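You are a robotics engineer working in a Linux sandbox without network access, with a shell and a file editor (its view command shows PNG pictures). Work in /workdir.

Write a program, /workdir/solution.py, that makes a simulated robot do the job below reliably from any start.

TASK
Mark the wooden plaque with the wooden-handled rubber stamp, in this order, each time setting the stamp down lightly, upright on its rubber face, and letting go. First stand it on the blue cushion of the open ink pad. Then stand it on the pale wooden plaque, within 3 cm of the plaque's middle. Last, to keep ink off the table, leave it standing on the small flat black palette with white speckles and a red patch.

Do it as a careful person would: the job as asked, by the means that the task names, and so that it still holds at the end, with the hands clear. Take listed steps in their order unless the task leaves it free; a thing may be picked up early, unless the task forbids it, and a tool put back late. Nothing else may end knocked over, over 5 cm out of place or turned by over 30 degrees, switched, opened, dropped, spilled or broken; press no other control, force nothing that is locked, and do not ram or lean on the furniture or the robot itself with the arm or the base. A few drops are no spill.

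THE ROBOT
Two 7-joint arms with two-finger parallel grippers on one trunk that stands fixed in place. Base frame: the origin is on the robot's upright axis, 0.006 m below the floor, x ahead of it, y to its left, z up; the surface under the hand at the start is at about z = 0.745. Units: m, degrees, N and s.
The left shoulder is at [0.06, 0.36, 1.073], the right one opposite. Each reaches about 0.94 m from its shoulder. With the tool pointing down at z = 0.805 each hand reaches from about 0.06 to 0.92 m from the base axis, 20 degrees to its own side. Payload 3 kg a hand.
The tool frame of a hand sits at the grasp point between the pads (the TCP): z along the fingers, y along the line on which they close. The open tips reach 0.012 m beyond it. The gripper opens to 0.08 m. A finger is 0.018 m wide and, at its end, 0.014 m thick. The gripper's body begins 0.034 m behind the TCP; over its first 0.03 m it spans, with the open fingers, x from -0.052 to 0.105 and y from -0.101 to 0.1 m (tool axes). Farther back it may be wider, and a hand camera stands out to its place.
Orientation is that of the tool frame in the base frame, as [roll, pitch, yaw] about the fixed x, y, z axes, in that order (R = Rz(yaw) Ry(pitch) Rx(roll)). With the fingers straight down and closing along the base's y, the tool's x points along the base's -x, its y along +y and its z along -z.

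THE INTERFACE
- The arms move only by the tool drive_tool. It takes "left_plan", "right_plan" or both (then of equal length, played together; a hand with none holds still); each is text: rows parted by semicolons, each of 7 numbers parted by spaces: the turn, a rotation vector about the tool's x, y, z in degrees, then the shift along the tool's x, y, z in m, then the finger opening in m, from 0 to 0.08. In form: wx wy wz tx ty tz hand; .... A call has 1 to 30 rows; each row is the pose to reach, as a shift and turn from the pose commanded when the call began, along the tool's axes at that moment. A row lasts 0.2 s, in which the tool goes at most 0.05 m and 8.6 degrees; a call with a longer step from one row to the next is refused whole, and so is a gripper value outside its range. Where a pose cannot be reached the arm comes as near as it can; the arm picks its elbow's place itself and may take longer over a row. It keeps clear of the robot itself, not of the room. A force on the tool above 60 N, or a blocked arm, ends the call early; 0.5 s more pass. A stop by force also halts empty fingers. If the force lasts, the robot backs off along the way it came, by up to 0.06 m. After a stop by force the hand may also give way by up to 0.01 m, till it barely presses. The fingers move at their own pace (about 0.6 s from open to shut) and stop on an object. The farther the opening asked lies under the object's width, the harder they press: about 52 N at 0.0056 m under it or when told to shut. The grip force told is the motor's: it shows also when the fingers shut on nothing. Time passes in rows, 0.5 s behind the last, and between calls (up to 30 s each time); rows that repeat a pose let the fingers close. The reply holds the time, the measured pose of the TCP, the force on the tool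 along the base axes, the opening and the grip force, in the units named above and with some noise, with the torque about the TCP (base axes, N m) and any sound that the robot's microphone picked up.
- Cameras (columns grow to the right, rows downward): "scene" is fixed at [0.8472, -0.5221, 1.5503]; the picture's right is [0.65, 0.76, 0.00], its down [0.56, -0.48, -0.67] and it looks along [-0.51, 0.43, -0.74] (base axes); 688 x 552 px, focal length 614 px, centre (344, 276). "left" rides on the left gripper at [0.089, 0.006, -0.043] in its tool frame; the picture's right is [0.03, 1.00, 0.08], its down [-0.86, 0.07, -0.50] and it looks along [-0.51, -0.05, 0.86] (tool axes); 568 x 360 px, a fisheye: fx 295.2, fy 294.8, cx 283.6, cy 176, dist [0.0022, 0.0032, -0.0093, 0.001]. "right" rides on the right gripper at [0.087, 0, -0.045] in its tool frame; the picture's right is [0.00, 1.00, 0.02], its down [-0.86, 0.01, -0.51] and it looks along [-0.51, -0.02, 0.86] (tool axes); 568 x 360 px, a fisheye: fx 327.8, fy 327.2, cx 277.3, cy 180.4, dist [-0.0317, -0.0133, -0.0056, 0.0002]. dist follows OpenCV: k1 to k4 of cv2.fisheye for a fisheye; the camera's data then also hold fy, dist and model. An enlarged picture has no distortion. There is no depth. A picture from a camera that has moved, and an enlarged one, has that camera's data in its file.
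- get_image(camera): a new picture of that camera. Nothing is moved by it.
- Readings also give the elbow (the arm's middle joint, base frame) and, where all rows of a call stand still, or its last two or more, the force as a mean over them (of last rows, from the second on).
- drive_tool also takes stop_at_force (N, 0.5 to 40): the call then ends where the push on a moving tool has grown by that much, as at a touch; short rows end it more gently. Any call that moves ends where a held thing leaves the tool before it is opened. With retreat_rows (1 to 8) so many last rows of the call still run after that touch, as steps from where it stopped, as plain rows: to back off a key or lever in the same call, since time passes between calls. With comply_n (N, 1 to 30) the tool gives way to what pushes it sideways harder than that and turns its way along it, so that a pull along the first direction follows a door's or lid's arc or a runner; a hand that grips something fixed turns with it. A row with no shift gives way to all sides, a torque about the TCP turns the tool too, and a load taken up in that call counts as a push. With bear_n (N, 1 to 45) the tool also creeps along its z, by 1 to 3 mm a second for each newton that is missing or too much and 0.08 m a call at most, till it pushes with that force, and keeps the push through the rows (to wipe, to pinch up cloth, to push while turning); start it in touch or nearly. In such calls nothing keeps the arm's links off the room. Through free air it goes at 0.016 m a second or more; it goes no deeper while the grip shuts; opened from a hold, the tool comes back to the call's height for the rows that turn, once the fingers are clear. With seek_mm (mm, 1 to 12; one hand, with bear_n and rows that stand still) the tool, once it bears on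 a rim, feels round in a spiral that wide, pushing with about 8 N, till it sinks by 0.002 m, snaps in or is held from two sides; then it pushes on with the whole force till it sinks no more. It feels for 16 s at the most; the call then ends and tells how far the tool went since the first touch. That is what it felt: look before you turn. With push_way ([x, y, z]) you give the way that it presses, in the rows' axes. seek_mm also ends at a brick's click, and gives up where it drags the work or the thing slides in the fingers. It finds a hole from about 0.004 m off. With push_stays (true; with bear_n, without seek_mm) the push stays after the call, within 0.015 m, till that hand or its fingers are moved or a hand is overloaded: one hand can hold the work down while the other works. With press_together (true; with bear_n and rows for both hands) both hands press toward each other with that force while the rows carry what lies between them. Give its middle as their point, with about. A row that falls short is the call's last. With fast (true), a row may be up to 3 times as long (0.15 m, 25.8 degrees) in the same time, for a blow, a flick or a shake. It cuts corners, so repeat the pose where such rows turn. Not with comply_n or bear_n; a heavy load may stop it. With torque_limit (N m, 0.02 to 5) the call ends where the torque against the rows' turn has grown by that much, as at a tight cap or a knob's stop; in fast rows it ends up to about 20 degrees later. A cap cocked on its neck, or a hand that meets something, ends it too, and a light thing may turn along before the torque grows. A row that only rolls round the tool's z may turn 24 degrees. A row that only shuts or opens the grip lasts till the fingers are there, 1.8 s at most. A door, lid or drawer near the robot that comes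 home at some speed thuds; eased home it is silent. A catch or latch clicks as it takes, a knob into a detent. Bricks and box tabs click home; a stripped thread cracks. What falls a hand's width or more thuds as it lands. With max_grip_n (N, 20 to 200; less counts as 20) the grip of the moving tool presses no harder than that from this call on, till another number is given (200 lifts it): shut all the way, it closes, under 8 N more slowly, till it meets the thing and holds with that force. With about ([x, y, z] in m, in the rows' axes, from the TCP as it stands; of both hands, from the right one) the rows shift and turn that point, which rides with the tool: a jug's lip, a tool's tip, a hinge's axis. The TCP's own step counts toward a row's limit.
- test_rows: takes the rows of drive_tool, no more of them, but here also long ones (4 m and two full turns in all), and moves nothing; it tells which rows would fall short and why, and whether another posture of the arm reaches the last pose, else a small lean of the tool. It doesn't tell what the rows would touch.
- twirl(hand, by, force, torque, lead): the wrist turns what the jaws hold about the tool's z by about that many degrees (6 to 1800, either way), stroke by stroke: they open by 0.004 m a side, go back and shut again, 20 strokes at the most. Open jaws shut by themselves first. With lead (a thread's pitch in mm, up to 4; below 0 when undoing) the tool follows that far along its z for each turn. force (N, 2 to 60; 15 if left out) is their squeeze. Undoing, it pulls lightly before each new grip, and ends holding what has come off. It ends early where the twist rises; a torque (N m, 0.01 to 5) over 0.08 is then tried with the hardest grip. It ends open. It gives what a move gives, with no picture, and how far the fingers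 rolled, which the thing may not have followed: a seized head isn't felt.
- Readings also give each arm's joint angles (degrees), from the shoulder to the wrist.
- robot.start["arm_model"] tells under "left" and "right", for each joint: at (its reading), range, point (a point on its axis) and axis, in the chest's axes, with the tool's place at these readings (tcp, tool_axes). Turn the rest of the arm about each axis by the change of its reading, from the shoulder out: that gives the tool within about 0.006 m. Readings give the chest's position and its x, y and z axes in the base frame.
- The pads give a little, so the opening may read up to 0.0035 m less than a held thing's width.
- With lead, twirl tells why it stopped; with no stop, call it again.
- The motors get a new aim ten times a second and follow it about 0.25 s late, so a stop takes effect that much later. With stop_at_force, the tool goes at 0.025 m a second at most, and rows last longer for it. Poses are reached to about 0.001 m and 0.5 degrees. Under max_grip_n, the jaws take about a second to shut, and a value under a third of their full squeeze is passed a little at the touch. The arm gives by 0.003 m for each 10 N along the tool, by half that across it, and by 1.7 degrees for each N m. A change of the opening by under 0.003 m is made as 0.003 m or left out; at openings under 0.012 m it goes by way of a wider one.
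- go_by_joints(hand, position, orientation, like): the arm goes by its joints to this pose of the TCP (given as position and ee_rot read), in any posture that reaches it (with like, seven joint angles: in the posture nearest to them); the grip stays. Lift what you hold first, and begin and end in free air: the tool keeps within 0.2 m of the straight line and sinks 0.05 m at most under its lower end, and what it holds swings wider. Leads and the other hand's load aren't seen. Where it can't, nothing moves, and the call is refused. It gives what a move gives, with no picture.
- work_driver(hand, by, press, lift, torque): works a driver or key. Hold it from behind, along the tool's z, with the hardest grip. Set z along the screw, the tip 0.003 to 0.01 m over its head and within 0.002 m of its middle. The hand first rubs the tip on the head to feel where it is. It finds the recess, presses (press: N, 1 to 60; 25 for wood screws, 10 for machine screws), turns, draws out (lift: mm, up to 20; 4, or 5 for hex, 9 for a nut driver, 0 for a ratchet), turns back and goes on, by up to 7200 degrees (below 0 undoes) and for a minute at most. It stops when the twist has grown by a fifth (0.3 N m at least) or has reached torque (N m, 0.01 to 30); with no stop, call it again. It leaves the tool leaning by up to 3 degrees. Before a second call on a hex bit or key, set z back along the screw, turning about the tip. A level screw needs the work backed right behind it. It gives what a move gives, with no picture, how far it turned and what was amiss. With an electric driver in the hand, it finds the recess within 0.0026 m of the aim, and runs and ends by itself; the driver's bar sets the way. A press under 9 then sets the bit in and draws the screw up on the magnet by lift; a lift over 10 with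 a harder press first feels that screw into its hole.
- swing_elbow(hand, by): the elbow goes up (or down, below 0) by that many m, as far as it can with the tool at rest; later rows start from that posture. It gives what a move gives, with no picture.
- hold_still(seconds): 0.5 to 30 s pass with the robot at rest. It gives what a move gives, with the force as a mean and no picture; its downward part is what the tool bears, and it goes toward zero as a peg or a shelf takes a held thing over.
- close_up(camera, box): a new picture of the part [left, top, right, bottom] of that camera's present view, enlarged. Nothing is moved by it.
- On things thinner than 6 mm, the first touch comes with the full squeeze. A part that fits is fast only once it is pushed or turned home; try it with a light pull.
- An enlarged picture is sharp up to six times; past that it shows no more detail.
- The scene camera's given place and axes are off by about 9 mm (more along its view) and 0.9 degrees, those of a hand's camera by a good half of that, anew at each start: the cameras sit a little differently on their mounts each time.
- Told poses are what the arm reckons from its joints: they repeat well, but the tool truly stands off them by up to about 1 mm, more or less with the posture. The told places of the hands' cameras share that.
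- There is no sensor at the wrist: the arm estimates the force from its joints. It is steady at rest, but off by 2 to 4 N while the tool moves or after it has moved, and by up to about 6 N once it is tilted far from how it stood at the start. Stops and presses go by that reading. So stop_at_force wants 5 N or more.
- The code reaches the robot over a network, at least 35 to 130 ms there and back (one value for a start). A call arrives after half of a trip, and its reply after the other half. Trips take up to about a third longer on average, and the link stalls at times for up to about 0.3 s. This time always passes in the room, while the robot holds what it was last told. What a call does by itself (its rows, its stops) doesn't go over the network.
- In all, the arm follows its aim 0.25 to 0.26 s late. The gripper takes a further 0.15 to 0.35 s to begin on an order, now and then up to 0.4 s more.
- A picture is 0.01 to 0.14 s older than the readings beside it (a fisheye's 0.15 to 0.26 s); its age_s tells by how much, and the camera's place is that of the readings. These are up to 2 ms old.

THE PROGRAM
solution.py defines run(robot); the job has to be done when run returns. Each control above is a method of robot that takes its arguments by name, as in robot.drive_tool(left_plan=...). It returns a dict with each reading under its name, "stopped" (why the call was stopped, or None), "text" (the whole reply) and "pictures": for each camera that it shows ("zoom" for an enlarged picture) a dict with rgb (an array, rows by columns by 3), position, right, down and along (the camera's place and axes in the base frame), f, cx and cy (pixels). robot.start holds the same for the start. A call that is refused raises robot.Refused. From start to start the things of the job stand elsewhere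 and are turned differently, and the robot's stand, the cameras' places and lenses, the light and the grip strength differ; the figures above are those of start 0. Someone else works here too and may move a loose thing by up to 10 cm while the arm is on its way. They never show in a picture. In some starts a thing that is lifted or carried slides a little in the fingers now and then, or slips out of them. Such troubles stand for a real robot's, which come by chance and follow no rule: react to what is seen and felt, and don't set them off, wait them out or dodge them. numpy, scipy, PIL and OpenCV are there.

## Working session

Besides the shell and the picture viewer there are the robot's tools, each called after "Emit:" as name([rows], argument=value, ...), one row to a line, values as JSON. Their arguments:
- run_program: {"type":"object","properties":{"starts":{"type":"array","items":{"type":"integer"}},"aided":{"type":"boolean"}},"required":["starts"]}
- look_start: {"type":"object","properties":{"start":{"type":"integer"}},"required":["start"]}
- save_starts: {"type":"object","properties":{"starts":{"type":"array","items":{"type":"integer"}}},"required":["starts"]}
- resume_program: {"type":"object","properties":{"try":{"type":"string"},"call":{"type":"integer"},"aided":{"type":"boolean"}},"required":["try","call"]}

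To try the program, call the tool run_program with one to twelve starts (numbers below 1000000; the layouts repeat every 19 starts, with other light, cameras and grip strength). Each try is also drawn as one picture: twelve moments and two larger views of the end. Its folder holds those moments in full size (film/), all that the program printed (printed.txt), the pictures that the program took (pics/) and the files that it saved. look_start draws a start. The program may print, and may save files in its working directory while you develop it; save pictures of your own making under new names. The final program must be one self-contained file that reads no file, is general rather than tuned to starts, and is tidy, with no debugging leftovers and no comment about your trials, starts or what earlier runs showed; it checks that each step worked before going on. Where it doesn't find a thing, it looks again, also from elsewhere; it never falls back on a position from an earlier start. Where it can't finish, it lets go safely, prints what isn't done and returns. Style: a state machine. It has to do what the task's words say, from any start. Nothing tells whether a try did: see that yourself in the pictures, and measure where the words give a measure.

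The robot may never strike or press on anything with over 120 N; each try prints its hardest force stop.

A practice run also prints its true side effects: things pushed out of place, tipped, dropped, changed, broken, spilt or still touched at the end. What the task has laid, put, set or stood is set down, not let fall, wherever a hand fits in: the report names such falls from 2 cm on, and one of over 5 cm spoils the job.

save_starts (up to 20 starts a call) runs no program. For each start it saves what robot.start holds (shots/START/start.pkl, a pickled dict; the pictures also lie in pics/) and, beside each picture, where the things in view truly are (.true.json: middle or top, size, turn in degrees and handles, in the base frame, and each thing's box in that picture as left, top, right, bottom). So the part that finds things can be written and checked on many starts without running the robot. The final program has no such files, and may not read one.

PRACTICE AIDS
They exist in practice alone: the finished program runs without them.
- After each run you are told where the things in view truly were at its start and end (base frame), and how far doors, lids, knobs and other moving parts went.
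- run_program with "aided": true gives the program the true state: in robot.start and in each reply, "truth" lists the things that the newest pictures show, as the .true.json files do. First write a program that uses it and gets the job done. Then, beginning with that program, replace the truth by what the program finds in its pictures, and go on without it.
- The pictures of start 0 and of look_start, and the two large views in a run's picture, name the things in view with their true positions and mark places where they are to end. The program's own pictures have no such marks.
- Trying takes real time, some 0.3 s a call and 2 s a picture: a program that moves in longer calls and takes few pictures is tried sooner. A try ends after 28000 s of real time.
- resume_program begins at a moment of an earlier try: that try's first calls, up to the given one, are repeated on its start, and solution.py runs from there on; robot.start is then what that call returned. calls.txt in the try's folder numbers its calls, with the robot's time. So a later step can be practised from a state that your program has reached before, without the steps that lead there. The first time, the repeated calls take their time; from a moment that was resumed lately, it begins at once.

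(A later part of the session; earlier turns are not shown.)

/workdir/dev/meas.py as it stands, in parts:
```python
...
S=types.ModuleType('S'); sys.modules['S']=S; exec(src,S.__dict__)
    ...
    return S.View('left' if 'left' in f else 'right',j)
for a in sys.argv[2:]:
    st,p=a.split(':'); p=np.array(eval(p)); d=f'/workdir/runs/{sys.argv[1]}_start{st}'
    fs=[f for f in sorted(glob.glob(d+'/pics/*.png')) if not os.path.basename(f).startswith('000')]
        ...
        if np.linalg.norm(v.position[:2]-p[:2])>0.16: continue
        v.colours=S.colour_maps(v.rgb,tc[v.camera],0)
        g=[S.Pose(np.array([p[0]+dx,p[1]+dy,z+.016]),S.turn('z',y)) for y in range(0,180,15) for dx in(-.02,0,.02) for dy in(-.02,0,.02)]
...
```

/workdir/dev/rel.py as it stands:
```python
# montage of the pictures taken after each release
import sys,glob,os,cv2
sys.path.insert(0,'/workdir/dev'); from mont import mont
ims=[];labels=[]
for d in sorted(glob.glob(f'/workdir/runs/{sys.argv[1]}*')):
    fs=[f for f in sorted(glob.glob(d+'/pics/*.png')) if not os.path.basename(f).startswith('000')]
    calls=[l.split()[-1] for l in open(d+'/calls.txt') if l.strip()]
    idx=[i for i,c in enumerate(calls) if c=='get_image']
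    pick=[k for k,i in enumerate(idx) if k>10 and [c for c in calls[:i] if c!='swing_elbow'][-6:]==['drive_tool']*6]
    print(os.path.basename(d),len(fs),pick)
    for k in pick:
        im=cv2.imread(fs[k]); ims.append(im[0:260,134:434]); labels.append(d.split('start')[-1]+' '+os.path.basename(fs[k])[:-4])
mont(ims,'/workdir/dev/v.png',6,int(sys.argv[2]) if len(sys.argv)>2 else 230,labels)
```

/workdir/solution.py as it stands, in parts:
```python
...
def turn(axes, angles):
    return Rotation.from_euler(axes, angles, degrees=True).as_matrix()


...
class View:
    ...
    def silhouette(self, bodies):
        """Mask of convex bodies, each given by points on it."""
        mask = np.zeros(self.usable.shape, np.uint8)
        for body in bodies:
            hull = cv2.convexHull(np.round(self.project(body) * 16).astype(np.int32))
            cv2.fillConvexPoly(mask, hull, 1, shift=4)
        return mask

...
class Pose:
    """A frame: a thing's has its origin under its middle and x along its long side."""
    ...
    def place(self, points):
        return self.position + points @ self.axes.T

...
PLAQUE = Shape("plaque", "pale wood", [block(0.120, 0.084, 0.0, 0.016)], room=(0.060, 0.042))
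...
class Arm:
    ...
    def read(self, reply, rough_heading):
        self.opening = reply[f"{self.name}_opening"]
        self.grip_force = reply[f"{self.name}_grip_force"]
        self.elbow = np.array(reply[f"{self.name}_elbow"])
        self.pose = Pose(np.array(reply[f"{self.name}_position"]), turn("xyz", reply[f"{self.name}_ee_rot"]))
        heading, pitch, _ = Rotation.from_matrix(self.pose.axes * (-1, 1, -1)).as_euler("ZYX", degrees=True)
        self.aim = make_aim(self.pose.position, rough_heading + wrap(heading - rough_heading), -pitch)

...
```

Emit:
run_program(starts=[407,408,409,410,411,412,413,405,416,419])

```text
start 407: the program ran to its end; ended at 178 s after 102 calls; force stops 0; side effects: none; picture: runs/025_start407/film.png
truly, at the start (base frame, m): rubber stamp middle [0.337, 0.059, 0.77], turned -80.0 degrees; ink pad top [0.498, 0.168, 0.745], turned 42.0 degrees; wooden plaque middle [0.32, -0.145, 0.739], turned -167.0 degrees; black paint palette middle [0.613, -0.042, 0.736], turned 17.0 degrees; embosser lever middle [0.762, 0.248, 0.874], turned to -65.0 degrees (shut -65.0, open 0.0); paint pot middle [0.536, -0.18, 0.751], turned -51.0 degrees; ink pad middle [0.474, 0.194, 0.739], turned 42.0 degrees; yellow bowl middle [0.504, -0.39, 0.751], turned -125.0 degrees; foiled card token middle [0.635, 0.118, 0.733], turned -49.0 degrees; paint brush middle [0.649, -0.301, 0.736], turned 6.0 degrees; foiled card token middle [0.733, 0.176, 0.733], turned -93.0 degrees; bead jar middle [0.682, -0.39, 0.779], turned -110.0 degrees; water jar middle [0.752, -0.215, 0.774], turned -125.0 degrees; bottle cap middle [0.707, -0.559, 0.905], turned -74.0 degrees; index card middle [0.517, -0.548, 0.731], its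 own corners [[0.483, -0.482, 0.731], [0.475, -0.609, 0.731], [0.551, -0.614, 0.731], [0.559, -0.487, 0.731]], 100% lying open; varnish pot middle [0.837, 0.099, 0.754], turned -39.0 degrees
truly, at the end (base frame, m): rubber stamp middle [0.612, -0.041, 0.779], turned -93.0 degrees; ink pad top [0.498, 0.168, 0.745], turned 42.0 degrees; wooden plaque middle [0.32, -0.145, 0.739], turned -167.0 degrees; black paint palette middle [0.613, -0.042, 0.736], turned 17.0 degrees; yellow bowl middle [0.504, -0.39, 0.751], turned -125.0 degrees; index card middle [0.517, -0.548, 0.731], its own corners [[0.483, -0.482, 0.731], [0.475, -0.609, 0.731], [0.551, -0.614, 0.731], [0.559, -0.487, 0.731]], 100% lying open; ink pad middle [0.474, 0.194, 0.739], turned 42.0 degrees; bottle cap middle [0.707, -0.559, 0.905], turned -74.0 degrees; glue stick cap middle [0.63, -0.62, 0.809], turned -104.0 degrees
truly, parts that move: embosser lever turns from -65 (shut) to 0 (open) degrees: -65 at the start, -65 to -65 on the way, -65 at the end; glue gun trigger slides from 0 (shut) to 12 (open) mm: -0 at the start, -0 to -0 on the way, -0 at the end; desk fan vanes turns from 0 (shut) to 180 (open) degrees: 0 at the start, 0 to 0 on the way, 0 at the end; desk fan speed dial turns from 0 (shut) to 120 (open) degrees: 0 at the start, 0 to 0 on the way, 0 at the end
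The stamp stands on the ink pad.
The stamp stands on the plaque.
The stamp stands on the palette.

start 408: the program ran to its end; ended at 169 s after 93 calls; force stops 0; side effects: none; picture: runs/025_start408/film.png
truly, at the start (base frame, m): rubber stamp middle [0.318, 0.214, 0.775], turned -76.0 degrees; ink pad top [0.387, 0.372, 0.75], turned -84.0 degrees; wooden plaque middle [0.419, -0.052, 0.744], turned 26.0 degrees; black paint palette middle [0.61, 0.092, 0.74], turned -146.0 degrees; paint pot middle [0.657, -0.022, 0.756], turned -64.0 degrees; water jar middle [0.777, -0.021, 0.778], turned -48.0 degrees; paint brush middle [0.686, -0.101, 0.741], turned -9.0 degrees; ink pad middle [0.423, 0.376, 0.744], turned -84.0 degrees; embosser lever middle [0.696, 0.459, 0.879], turned to -65.0 degrees (shut -65.0, open 0.0); foiled card token middle [0.574, 0.4, 0.738], turned -109.0 degrees; yellow bowl middle [0.618, -0.2, 0.756], turned -83.0 degrees; desk fan vanes middle [0.902, 0.161, 1.001], turned to 0.0 degrees (shut 0.0, open 180.0); bead jar middle [0.783, -0.227, 0.783], turned -86.0 degrees; desk fan speed dial middle [0.874, 0.158, 0.783], turned to 0.0 degrees (shut 0.0, open 120.0); foiled card token middle [0.651, 0.333, 0.738], turned -107.0 degrees; desk fan middle [0.943, 0.166, 0.935], turned -83.0 degrees
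truly, at the end (base frame, m): rubber stamp middle [0.611, 0.092, 0.784], turned -75.0 degrees; ink pad top [0.387, 0.372, 0.75], turned -84.0 degrees; wooden plaque middle [0.419, -0.052, 0.744], turned 26.0 degrees; black paint palette middle [0.61, 0.092, 0.74], turned -146.0 degrees; ink pad middle [0.423, 0.376, 0.744], turned -84.0 degrees; embosser lever middle [0.696, 0.459, 0.879], turned to -65.0 degrees (shut -65.0, open 0.0); foiled card token middle [0.574, 0.4, 0.738], turned -109.0 degrees
truly, parts that move: embosser lever turns from -65 (shut) to 0 (open) degrees: -65 at the start, -65 to -65 on the way, -65 at the end; desk fan vanes turns from 0 (shut) to 180 (open) degrees: 0 at the start, 0 to 0 on the way, 0 at the end; desk fan speed dial turns from 0 (shut) to 120 (open) degrees: 0 at the start, 0 to 0 on the way, 0 at the end; glue gun trigger slides from 0 (shut) to 12 (open) mm: -0 at the start, -0 to -0 on the way, -0 at the end
The stamp stands on the ink pad.
The stamp stands on the plaque.
The stamp stands on the palette.

start 409: the program ran to its end; ended at 181 s after 100 calls; force stops 0; side effects: none; picture: runs/025_start409/film.png
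truly, at the start (base frame, m): rubber stamp middle [0.369, -0.091, 0.773], turned -70.0 degrees; ink pad top [0.533, 0.305, 0.748], turned 55.0 degrees; wooden plaque middle [0.452, -0.274, 0.742], turned 147.0 degrees; black paint palette middle [0.57, 0.074, 0.739], turned 58.0 degrees; embosser lever middle [0.735, 0.396, 0.877], turned to -65.0 degrees (shut -65.0, open 0.0); ink pad middle [0.503, 0.325, 0.742], turned 55.0 degrees; yellow bowl middle [0.685, -0.298, 0.754], turned -133.0 degrees; foiled card token middle [0.623, 0.288, 0.736], turned -83.0 degrees; bottle cap middle [0.812, -0.342, 0.908], turned -112.0 degrees; foiled card token middle [0.681, 0.258, 0.736], turned -82.0 degrees; bead jar middle [0.783, -0.253, 0.782], turned -115.0 degrees; paint pot middle [0.673, -0.042, 0.754], turned -46.0 degrees; paint brush middle [0.749, -0.166, 0.74], turned 7.0 degrees; water jar middle [0.759, -0.092, 0.777], turned -111.0 degrees; water bottle middle [0.812, -0.342, 0.823], turned -112.0 degrees; index card middle [0.669, -0.435, 0.735], its own corners [[0.622, -0.378, 0.735], [0.641, -0.503, 0.735], [0.716, -0.492, 0.735], [0.697, -0.366, 0.735]], 100% lying open
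truly, at the end (base frame, m): rubber stamp middle [0.569, 0.075, 0.783], turned -21.0 degrees; ink pad top [0.533, 0.305, 0.748], turned 55.0 degrees; wooden plaque middle [0.452, -0.274, 0.742], turned 147.0 degrees; black paint palette middle [0.57, 0.074, 0.739], turned 58.0 degrees; ink pad middle [0.503, 0.325, 0.742], turned 55.0 degrees
truly, parts that move: embosser lever turns from -65 (shut) to 0 (open) degrees: -65 at the start, -65 to -65 on the way, -65 at the end; desk fan vanes turns from 0 (shut) to 180 (open) degrees: 0 at the start, 0 to 0 on the way, 0 at the end; glue gun trigger slides from 0 (shut) to 12 (open) mm: -0 at the start, -0 to -0 on the way, -0 at the end; desk fan speed dial turns from 0 (shut) to 120 (open) degrees: 0 at the start, 0 to 0 on the way, 0 at the end
The stamp stands on the ink pad.
The stamp stands on the plaque.
The stamp stands on the palette.

start 410: the program ran to its end; ended at 192 s after 106 calls; force stops 0; side effects: none; picture: runs/025_start410/film.png
truly, at the start (base frame, m): rubber stamp middle [0.42, 0.059, 0.777], turned -80.0 degrees; ink pad top [0.379, 0.2, 0.752], turned -98.0 degrees; wooden plaque middle [0.421, -0.25, 0.746], turned 70.0 degrees; black paint palette middle [0.711, -0.122, 0.743], turned 126.0 degrees; paint pot middle [0.616, -0.197, 0.758], turned -37.0 degrees; yellow bowl middle [0.592, -0.4, 0.758], turned -83.0 degrees; embosser lever middle [0.783, 0.243, 0.881], turned to -65.0 degrees (shut -65.0, open 0.0); ink pad middle [0.414, 0.194, 0.746], turned -98.0 degrees; paint brush middle [0.711, -0.323, 0.743], turned 4.0 degrees; foiled card token middle [0.651, 0.142, 0.74], turned -91.0 degrees; water jar middle [0.817, -0.235, 0.781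], turned -91.0 degrees; bead jar middle [0.768, -0.421, 0.786], turned -94.0 degrees; bottle cap middle [0.8, -0.503, 0.912], turned -63.0 degrees; water bottle middle [0.8, -0.503, 0.827], turned -63.0 degrees; foiled card token middle [0.766, 0.114, 0.74], turned -70.0 degrees; glue stick cap middle [0.763, -0.58, 0.821], turned -35.0 degrees
truly, at the end (base frame, m): rubber stamp middle [0.709, -0.119, 0.787], turned -139.0 degrees; wooden plaque middle [0.421, -0.25, 0.746], turned 70.0 degrees; black paint palette middle [0.711, -0.122, 0.743], turned 126.0 degrees
truly, parts that move: embosser lever turns from -65 (shut) to 0 (open) degrees: -65 at the start, -65 to -65 on the way, -65 at the end; desk fan vanes turns from 0 (shut) to 180 (open) degrees: 0 at the start, 0 to 0 on the way, 0 at the end; desk fan speed dial turns from 0 (shut) to 120 (open) degrees: 0 at the start, 0 to 0 on the way, 0 at the end; kitchen scale tare button slides from 0 (shut) to 2 (open) mm: -0 at the start, -0 to -0 on the way, -0 at the end; glue gun trigger slides from 0 (shut) to 12 (open) mm: -0 at the start, -0 to -0 on the way, -0 at the end
The stamp stands on the ink pad.
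The stamp stands on the plaque.
The stamp stands on the palette.

start 411: the program ran to its end; ended at 187 s after 102 calls; force stops 0; side effects: none; picture: runs/025_start411/film.png
truly, at the start (base frame, m): rubber stamp middle [0.616, -0.093, 0.771], turned -86.0 degrees; ink pad top [0.659, 0.343, 0.746], turned 95.0 degrees; wooden plaque middle [0.551, -0.332, 0.74], turned -83.0 degrees; black paint palette middle [0.773, 0.014, 0.737], turned 80.0 degrees; paint pot middle [0.733, -0.201, 0.752], turned -32.0 degrees; yellow bowl middle [0.79, -0.348, 0.753], turned -110.0 degrees; paint brush middle [0.856, -0.231, 0.738], turned 13.0 degrees; foiled card token middle [0.703, 0.2, 0.734], turned -50.0 degrees; bead jar middle [0.904, -0.288, 0.78], turned -55.0 degrees; ink pad middle [0.623, 0.34, 0.74], turned 95.0 degrees; bottle cap middle [0.888, -0.447, 0.906], turned -48.0 degrees; embosser lever middle [0.862, 0.329, 0.875], turned to -65.0 degrees (shut -65.0, open 0.0); water jar middle [0.921, -0.135, 0.775], turned -132.0 degrees; index card middle [0.743, -0.496, 0.733], its own corners [[0.7, -0.436, 0.733], [0.711, -0.563, 0.733], [0.787, -0.556, 0.733], [0.776, -0.429, 0.733]], 100% lying open; water bottle middle [0.888, -0.447, 0.821], turned -48.0 degrees; crayon stub middle [0.954, -0.358, 0.737], turned -89.0 degrees
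truly, at the end (base frame, m): rubber stamp middle [0.771, 0.016, 0.781], turned -28.0 degrees; ink pad top [0.659, 0.343, 0.746], turned 95.0 degrees; wooden plaque middle [0.551, -0.332, 0.74], turned -83.0 degrees; black paint palette middle [0.773, 0.015, 0.737], turned 80.0 degrees
truly, parts that move: embosser lever turns from -65 (shut) to 0 (open) degrees: -65 at the start, -65 to -65 on the way, -65 at the end; desk fan speed dial turns from 0 (shut) to 120 (open) degrees: 0 at the start, 0 to 0 on the way, 0 at the end; kitchen scale tare button slides from 0 (shut) to 2 (open) mm: -0 at the start, -0 to -0 on the way, -0 at the end; desk fan vanes turns from 0 (shut) to 180 (open) degrees: 0 at the start, 0 to 0 on the way, 0 at the end
The stamp stands on the ink pad.
The stamp stands on the plaque.
The stamp stands on the palette.

start 412: the program ran to its end; ended at 178 s after 98 calls; force stops 0; side effects: none; picture: runs/025_start412/film.png
truly, at the start (base frame, m): rubber stamp middle [0.58, 0.062, 0.777], turned -84.0 degrees; ink pad top [0.496, 0.292, 0.752], turned 150.0 degrees; wooden plaque middle [0.43, -0.301, 0.746], turned 162.0 degrees; black paint palette middle [0.629, -0.059, 0.743], turned -119.0 degrees; foiled card token middle [0.59, 0.221, 0.74], turned -36.0 degrees; embosser lever middle [0.76, 0.265, 0.881], turned to -65.0 degrees (shut -65.0, open 0.0); ink pad middle [0.478, 0.26, 0.746], turned 150.0 degrees; paint brush middle [0.628, -0.291, 0.743], turned -53.0 degrees; foiled card token middle [0.681, 0.136, 0.74], turned -102.0 degrees; paint pot middle [0.629, -0.163, 0.758], turned -111.0 degrees; yellow bowl middle [0.612, -0.425, 0.757], turned -57.0 degrees; bead jar middle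 [0.744, -0.355, 0.785], turned -98.0 degrees; water jar middle [0.763, -0.188, 0.78], turned -55.0 degrees; water bottle middle [0.729, -0.491, 0.827], turned -106.0 degrees; index card middle [0.566, -0.546, 0.738], its own corners [[0.528, -0.482, 0.738], [0.528, -0.609, 0.738], [0.604, -0.609, 0.738], [0.604, -0.482, 0.738]], 100% lying open; varnish pot middle [0.856, 0.122, 0.76], turned -38.0 degrees
truly, at the end (base frame, m): rubber stamp middle [0.628, -0.058, 0.786], turned -23.0 degrees; ink pad top [0.496, 0.292, 0.752], turned 150.0 degrees; wooden plaque middle [0.43, -0.301, 0.746], turned 162.0 degrees; black paint palette middle [0.629, -0.059, 0.743], turned -119.0 degrees; ink pad middle [0.478, 0.26, 0.746], turned 150.0 degrees; index card middle [0.566, -0.546, 0.738], its own corners [[0.528, -0.482, 0.738], [0.528, -0.609, 0.738], [0.604, -0.609, 0.738], [0.604, -0.482, 0.738]], 100% lying open; bottle cap middle [0.729, -0.491, 0.911], turned -106.0 degrees
truly, parts that move: embosser lever turns from -65 (shut) to 0 (open) degrees: -65 at the start, -65 to -65 on the way, -65 at the end; desk fan vanes turns from 0 (shut) to 180 (open) degrees: 0 at the start, 0 to 0 on the way, 0 at the end; desk fan speed dial turns from 0 (shut) to 120 (open) degrees: 0 at the start, 0 to 0 on the way, 0 at the end; glue gun trigger slides from 0 (shut) to 12 (open) mm: -0 at the start, -0 to -0 on the way, -0 at the end; kitchen scale tare button slides from 0 (shut) to 2 (open) mm: -0 at the start, -0 to -0 on the way, -0 at the end
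The stamp stands on the ink pad.
The stamp stands on the plaque.
The stamp stands on the palette.

start 413: the program ran to its end; ended at 165 s after 90 calls; force stops 0; side effects: none; picture: runs/025_start413/film.png
truly, at the start (base frame, m): rubber stamp middle [0.6, 0.052, 0.775], turned -68.0 degrees; ink pad top [0.522, 0.416, 0.75], turned 122.0 degrees; wooden plaque middle [0.439, -0.192, 0.744], turned 97.0 degrees; black paint palette middle [0.671, 0.215, 0.741], turned -150.0 degrees; ink pad middle [0.491, 0.396, 0.744], turned 122.0 degrees; foiled card token middle [0.662, 0.437, 0.738], turned -140.0 degrees; embosser lever middle [0.78, 0.497, 0.879], turned to -65.0 degrees (shut -65.0, open 0.0); paint brush middle [0.7, -0.026, 0.741], turned 15.0 degrees; paint pot middle [0.695, 0.04, 0.756], turned -73.0 degrees; yellow bowl middle [0.728, -0.135, 0.755], turned -41.0 degrees; bottle cap middle [0.844, -0.234, 0.91], turned -135.0 degrees; foiled card token middle [0.798, 0.413, 0.738], turned -51.0 degrees
truly, at the end (base frame, m): rubber stamp middle [0.671, 0.217, 0.785], turned -61.0 degrees; ink pad top [0.522, 0.415, 0.75], turned 122.0 degrees; wooden plaque middle [0.439, -0.192, 0.744], turned 97.0 degrees; black paint palette middle [0.671, 0.215, 0.741], turned -150.0 degrees; ink pad middle [0.492, 0.396, 0.744], turned 122.0 degrees
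truly, parts that move: embosser lever turns from -65 (shut) to 0 (open) degrees: -65 at the start, -65 to -65 on the way, -65 at the end; desk fan vanes turns from 0 (shut) to 180 (open) degrees: 0 at the start, 0 to 0 on the way, 0 at the end; desk fan speed dial turns from 0 (shut) to 120 (open) degrees: 0 at the start, 0 to 0 on the way, 0 at the end
The stamp stands on the ink pad.
The stamp stands on the plaque.
The stamp stands on the palette.

start 405: the program ran to its end; ended at 187 s after 100 calls; force stops 0; side effects: none; picture: runs/025_start405/film.png
truly, at the start (base frame, m): rubber stamp middle [0.452, 0.021, 0.778], turned -89.0 degrees; ink pad top [0.568, 0.37, 0.753], turned -171.0 degrees; wooden plaque middle [0.496, -0.359, 0.747], turned -106.0 degrees; black paint palette middle [0.735, 0.065, 0.744], turned 68.0 degrees; ink pad middle [0.574, 0.335, 0.747], turned -171.0 degrees; paint pot middle [0.722, -0.142, 0.759], turned -96.0 degrees; embosser lever middle [0.796, 0.315, 0.882], turned to -65.0 degrees (shut -65.0, open 0.0); paint brush middle [0.731, -0.223, 0.745], turned -28.0 degrees; foiled card token middle [0.714, 0.164, 0.741], turned -91.0 degrees; yellow bowl middle [0.742, -0.375, 0.759], turned -33.0 degrees; foiled card token middle [0.777, 0.197, 0.741], turned -97.0 degrees; water jar middle [0.813, -0.129, 0.782], turned -107.0 degrees; bottle cap middle [0.85, -0.413, 0.913], turned -53.0 degrees
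truly, at the end (base frame, m): rubber stamp middle [0.734, 0.066, 0.788], turned -34.0 degrees; ink pad top [0.568, 0.37, 0.754], turned -171.0 degrees; wooden plaque middle [0.496, -0.359, 0.747], turned -106.0 degrees; black paint palette middle [0.735, 0.065, 0.744], turned 68.0 degrees; ink pad middle [0.574, 0.335, 0.748], turned -171.0 degrees
truly, parts that move: embosser lever turns from -65 (shut) to 0 (open) degrees: -65 at the start, -65 to -65 on the way, -65 at the end; desk fan vanes turns from 0 (shut) to 180 (open) degrees: 0 at the start, 0 to 0 on the way, 0 at the end; desk fan speed dial turns from 0 (shut) to 120 (open) degrees: 0 at the start, 0 to 0 on the way, 0 at the end; kitchen scale tare button slides from 0 (shut) to 2 (open) mm: -0 at the start, -0 to -0 on the way, -0 at the end
The stamp stands on the ink pad.
The stamp stands on the plaque.
The stamp stands on the palette.

start 416: the program ran to its end; ended at 183 s after 99 calls; force stops 0; side effects: none; picture: runs/025_start416/film.png
truly, at the start (base frame, m): rubber stamp middle [0.392, 0.036, 0.783], turned -70.0 degrees; ink pad top [0.311, 0.222, 0.758], turned -80.0 degrees; wooden plaque middle [0.418, -0.179, 0.752], turned -167.0 degrees; black paint palette middle [0.645, 0.044, 0.749], turned -108.0 degrees; ink pad middle [0.346, 0.228, 0.752], turned -80.0 degrees; paint pot middle [0.659, -0.094, 0.764], turned -107.0 degrees; foiled card token middle [0.58, 0.217, 0.746], turned -83.0 degrees; paint brush middle [0.688, -0.238, 0.749], turned -5.0 degrees; water jar middle [0.784, -0.136, 0.787], turned -25.0 degrees; yellow bowl middle [0.685, -0.325, 0.764], turned -79.0 degrees; embosser lever middle [0.708, 0.333, 0.887], turned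 to -65.0 degrees (shut -65.0, open 0.0); foiled card token middle [0.697, 0.233, 0.746], turned -60.0 degrees; bead jar middle [0.792, -0.34, 0.792], turned -52.0 degrees; desk fan vanes middle [0.912, 0.033, 1.009], turned to 0.0 degrees (shut 0.0, open 180.0); desk fan speed dial middle [0.883, 0.03, 0.792], turned to 0.0 degrees (shut 0.0, open 120.0); bottle cap middle [0.777, -0.478, 0.918], turned -67.0 degrees
truly, at the end (base frame, m): rubber stamp middle [0.643, 0.044, 0.793], turned 173.0 degrees; ink pad top [0.311, 0.222, 0.758], turned -80.0 degrees; wooden plaque middle [0.418, -0.179, 0.752], turned -167.0 degrees; black paint palette middle [0.645, 0.045, 0.749], turned -108.0 degrees; ink pad middle [0.347, 0.228, 0.752], turned -80.0 degrees; embosser lever middle [0.708, 0.333, 0.887], turned to -65.0 degrees (shut -65.0, open 0.0); foiled card token middle [0.58, 0.217, 0.746], turned -83.0 degrees
truly, parts that move: embosser lever turns from -65 (shut) to 0 (open) degrees: -65 at the start, -65 to -65 on the way, -65 at the end; desk fan vanes turns from 0 (shut) to 180 (open) degrees: 0 at the start, 0 to 0 on the way, 0 at the end; desk fan speed dial turns from 0 (shut) to 120 (open) degrees: 0 at the start, 0 to 0 on the way, 0 at the end; glue gun trigger slides from 0 (shut) to 12 (open) mm: -0 at the start, -0 to -0 on the way, -0 at the end; kitchen scale tare button slides from 0 (shut) to 2 (open) mm: -0 at the start, -0 to -0 on the way, -0 at the end
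The stamp stands on the ink pad.
The stamp stands on the plaque.
The stamp stands on the palette.

start 419: the program ran to its end; ended at 168 s after 89 calls; force stops 0; side effects: none; picture: runs/025_start419/film.png
truly, at the start (base frame, m): rubber stamp middle [0.484, -0.087, 0.788], turned -101.0 degrees; ink pad top [0.406, 0.008, 0.763], turned 86.0 degrees; wooden plaque middle [0.411, -0.233, 0.757], turned 161.0 degrees; black paint palette middle [0.648, -0.075, 0.754], turned 38.0 degrees; foiled card token middle [0.6, 0.166, 0.751], turned -62.0 degrees; embosser lever middle [0.771, 0.259, 0.892], turned to -65.0 degrees (shut -65.0, open 0.0); foiled card token middle [0.717, 0.115, 0.751], turned -74.0 degrees; yellow bowl middle [0.567, -0.369, 0.768], turned -37.0 degrees; ink pad middle [0.37, 0.011, 0.757], turned 86.0 degrees; paint brush middle [0.627, -0.27, 0.755], turned 0.0 degrees; paint pot middle [0.598, -0.176, 0.769], turned -89.0 degrees; bead jar middle [0.711, -0.35, 0.797], turned -67.0 degrees; bottle cap middle [0.734, -0.557, 0.923], turned -138.0 degrees; water jar middle [0.745, -0.192, 0.792], turned -62.0 degrees; index card middle [0.572, -0.551, 0.75], its own corners [[0.535, -0.487, 0.75], [0.534, -0.614, 0.75], [0.61, -0.615, 0.75], [0.611, -0.488, 0.75]], 100% lying open; water bottle middle [0.734, -0.557, 0.838], turned -138.0 degrees
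truly, at the end (base frame, m): rubber stamp middle [0.645, -0.075, 0.798], turned 141.0 degrees; ink pad top [0.406, 0.008, 0.763], turned 86.0 degrees; wooden plaque middle [0.411, -0.233, 0.757], turned 161.0 degrees; black paint palette middle [0.648, -0.075, 0.754], turned 38.0 degrees; index card middle [0.572, -0.551, 0.75], its own corners [[0.535, -0.487, 0.75], [0.534, -0.614, 0.75], [0.61, -0.615, 0.75], [0.611, -0.488, 0.75]], 100% lying open; yellow bowl middle [0.567, -0.369, 0.768], turned -37.0 degrees
truly, parts that move: embosser lever turns from -65 (shut) to 0 (open) degrees: -65 at the start, -65 to -65 on the way, -65 at the end; glue gun trigger slides from 0 (shut) to 12 (open) mm: -0 at the start, -0 to -0 on the way, -0 at the end; desk fan vanes turns from 0 (shut) to 180 (open) degrees: 0 at the start, 0 to 0 on the way, 0 at the end; desk fan speed dial turns from 0 (shut) to 120 (open) degrees: 0 at the start, 0 to 0 on the way, 0 at the end; kitchen scale tare button slides from 0 (shut) to 2 (open) mm: -0 at the start, -0 to -0 on the way, -0 at the end
The stamp stands on the ink pad.
The stamp stands on the plaque.
The stamp stands on the palette.
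```

```bash
cd /workdir && python dev/rel.py 025 220
```

```text
025_start405 22 [13, 17, 21]
025_start407 22 [13, 17, 21]
025_start408 22 [13, 17, 21]
025_start409 22 [13, 17, 21]
025_start410 22 [13, 17, 21]
025_start411 22 [13, 17, 21]
025_start412 22 [13, 17, 21]
025_start413 22 [13, 17, 21]
025_start416 22 [13, 17, 21]
025_start419 22 [13, 17, 21]
```

View /workdir/dev/v.png

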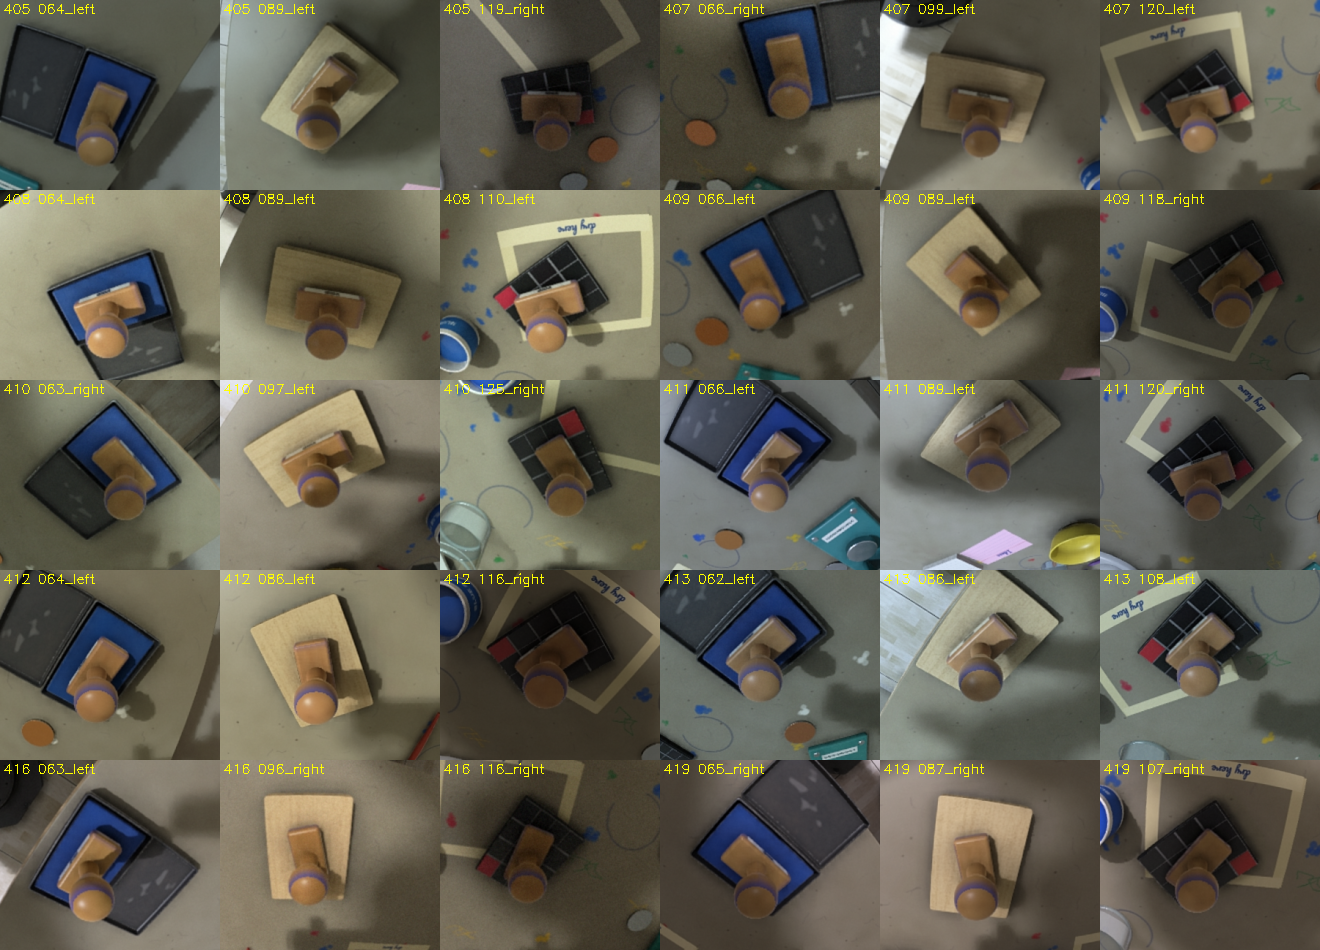

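```bash
cd /workdir && python - <<'E'
s=open('dev/meas.py').read()
s=s.replace("st,p=a.split(':'); p=np.array(eval(p));","st=a; *p,yaw=PL[int(a)%19]; p=np.array(p);")
s=s.replace("for a in sys.argv[2:]:","PL={0:(.43,-.385,.753,-81),1:(.411,-.233,.757,161),2:(.395,-.187,.756,101),3:(.537,-.162,.739,-140),4:(.613,-.372,.751,91),5:(.572,-.342,.743,57),6:(.496,-.359,.747,-106),7:(.447,-.122,.745,127),8:(.32,-.145,.739,-167),9:(.419,-.052,.744,26),10:(.452,-.274,.742,147),11:(.421,-.25,.746,70),12:(.551,-.332,.74,-83),13:(.43,-.301,.746,162),14:(.439,-.192,.744,97),15:(.568,-.245,.754,48),16:(.481,-.244,.739,14),17:(.418,-.179,.752,-167),18:(.382,-.356,.744,150)}\nfor a in sys.argv[2:]:")
s=s.replace("tc[v.camera],0)","tc[v.camera],0,v.usable*v.silhouette([S.Pose(p-(0,0,.008),S.turn('z',yaw)).place(S.PLAQUE.bodies[0]*1.06)]))")
open('dev/meas.py','w').write(s)
E
python dev/meas.py 025 407 408 409 410 411 412 413 405 416 419; md5sum solution.py
```

```text
407 099_left: 8 mm (fit 0.97/0.86)
408 089_left: 10 mm (fit 0.92/0.89)
409 089_left: 8 mm (fit 0.89/0.79)
410 097_left: 6 mm (fit 0.95/0.91)
411 089_left: 9 mm (fit 0.97/0.91)
412 086_left: 3 mm (fit 0.82/0.82)
413 086_left: 2 mm (fit 0.95/0.92)
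405 089_left: 10 mm (fit 0.98/0.90)
416 096_right: 6 mm (fit 0.95/0.85)
419 087_right: 4 mm (fit 0.99/0.90)
9018ed1082f4eb707e4e4a30dc657844  solution.py
```

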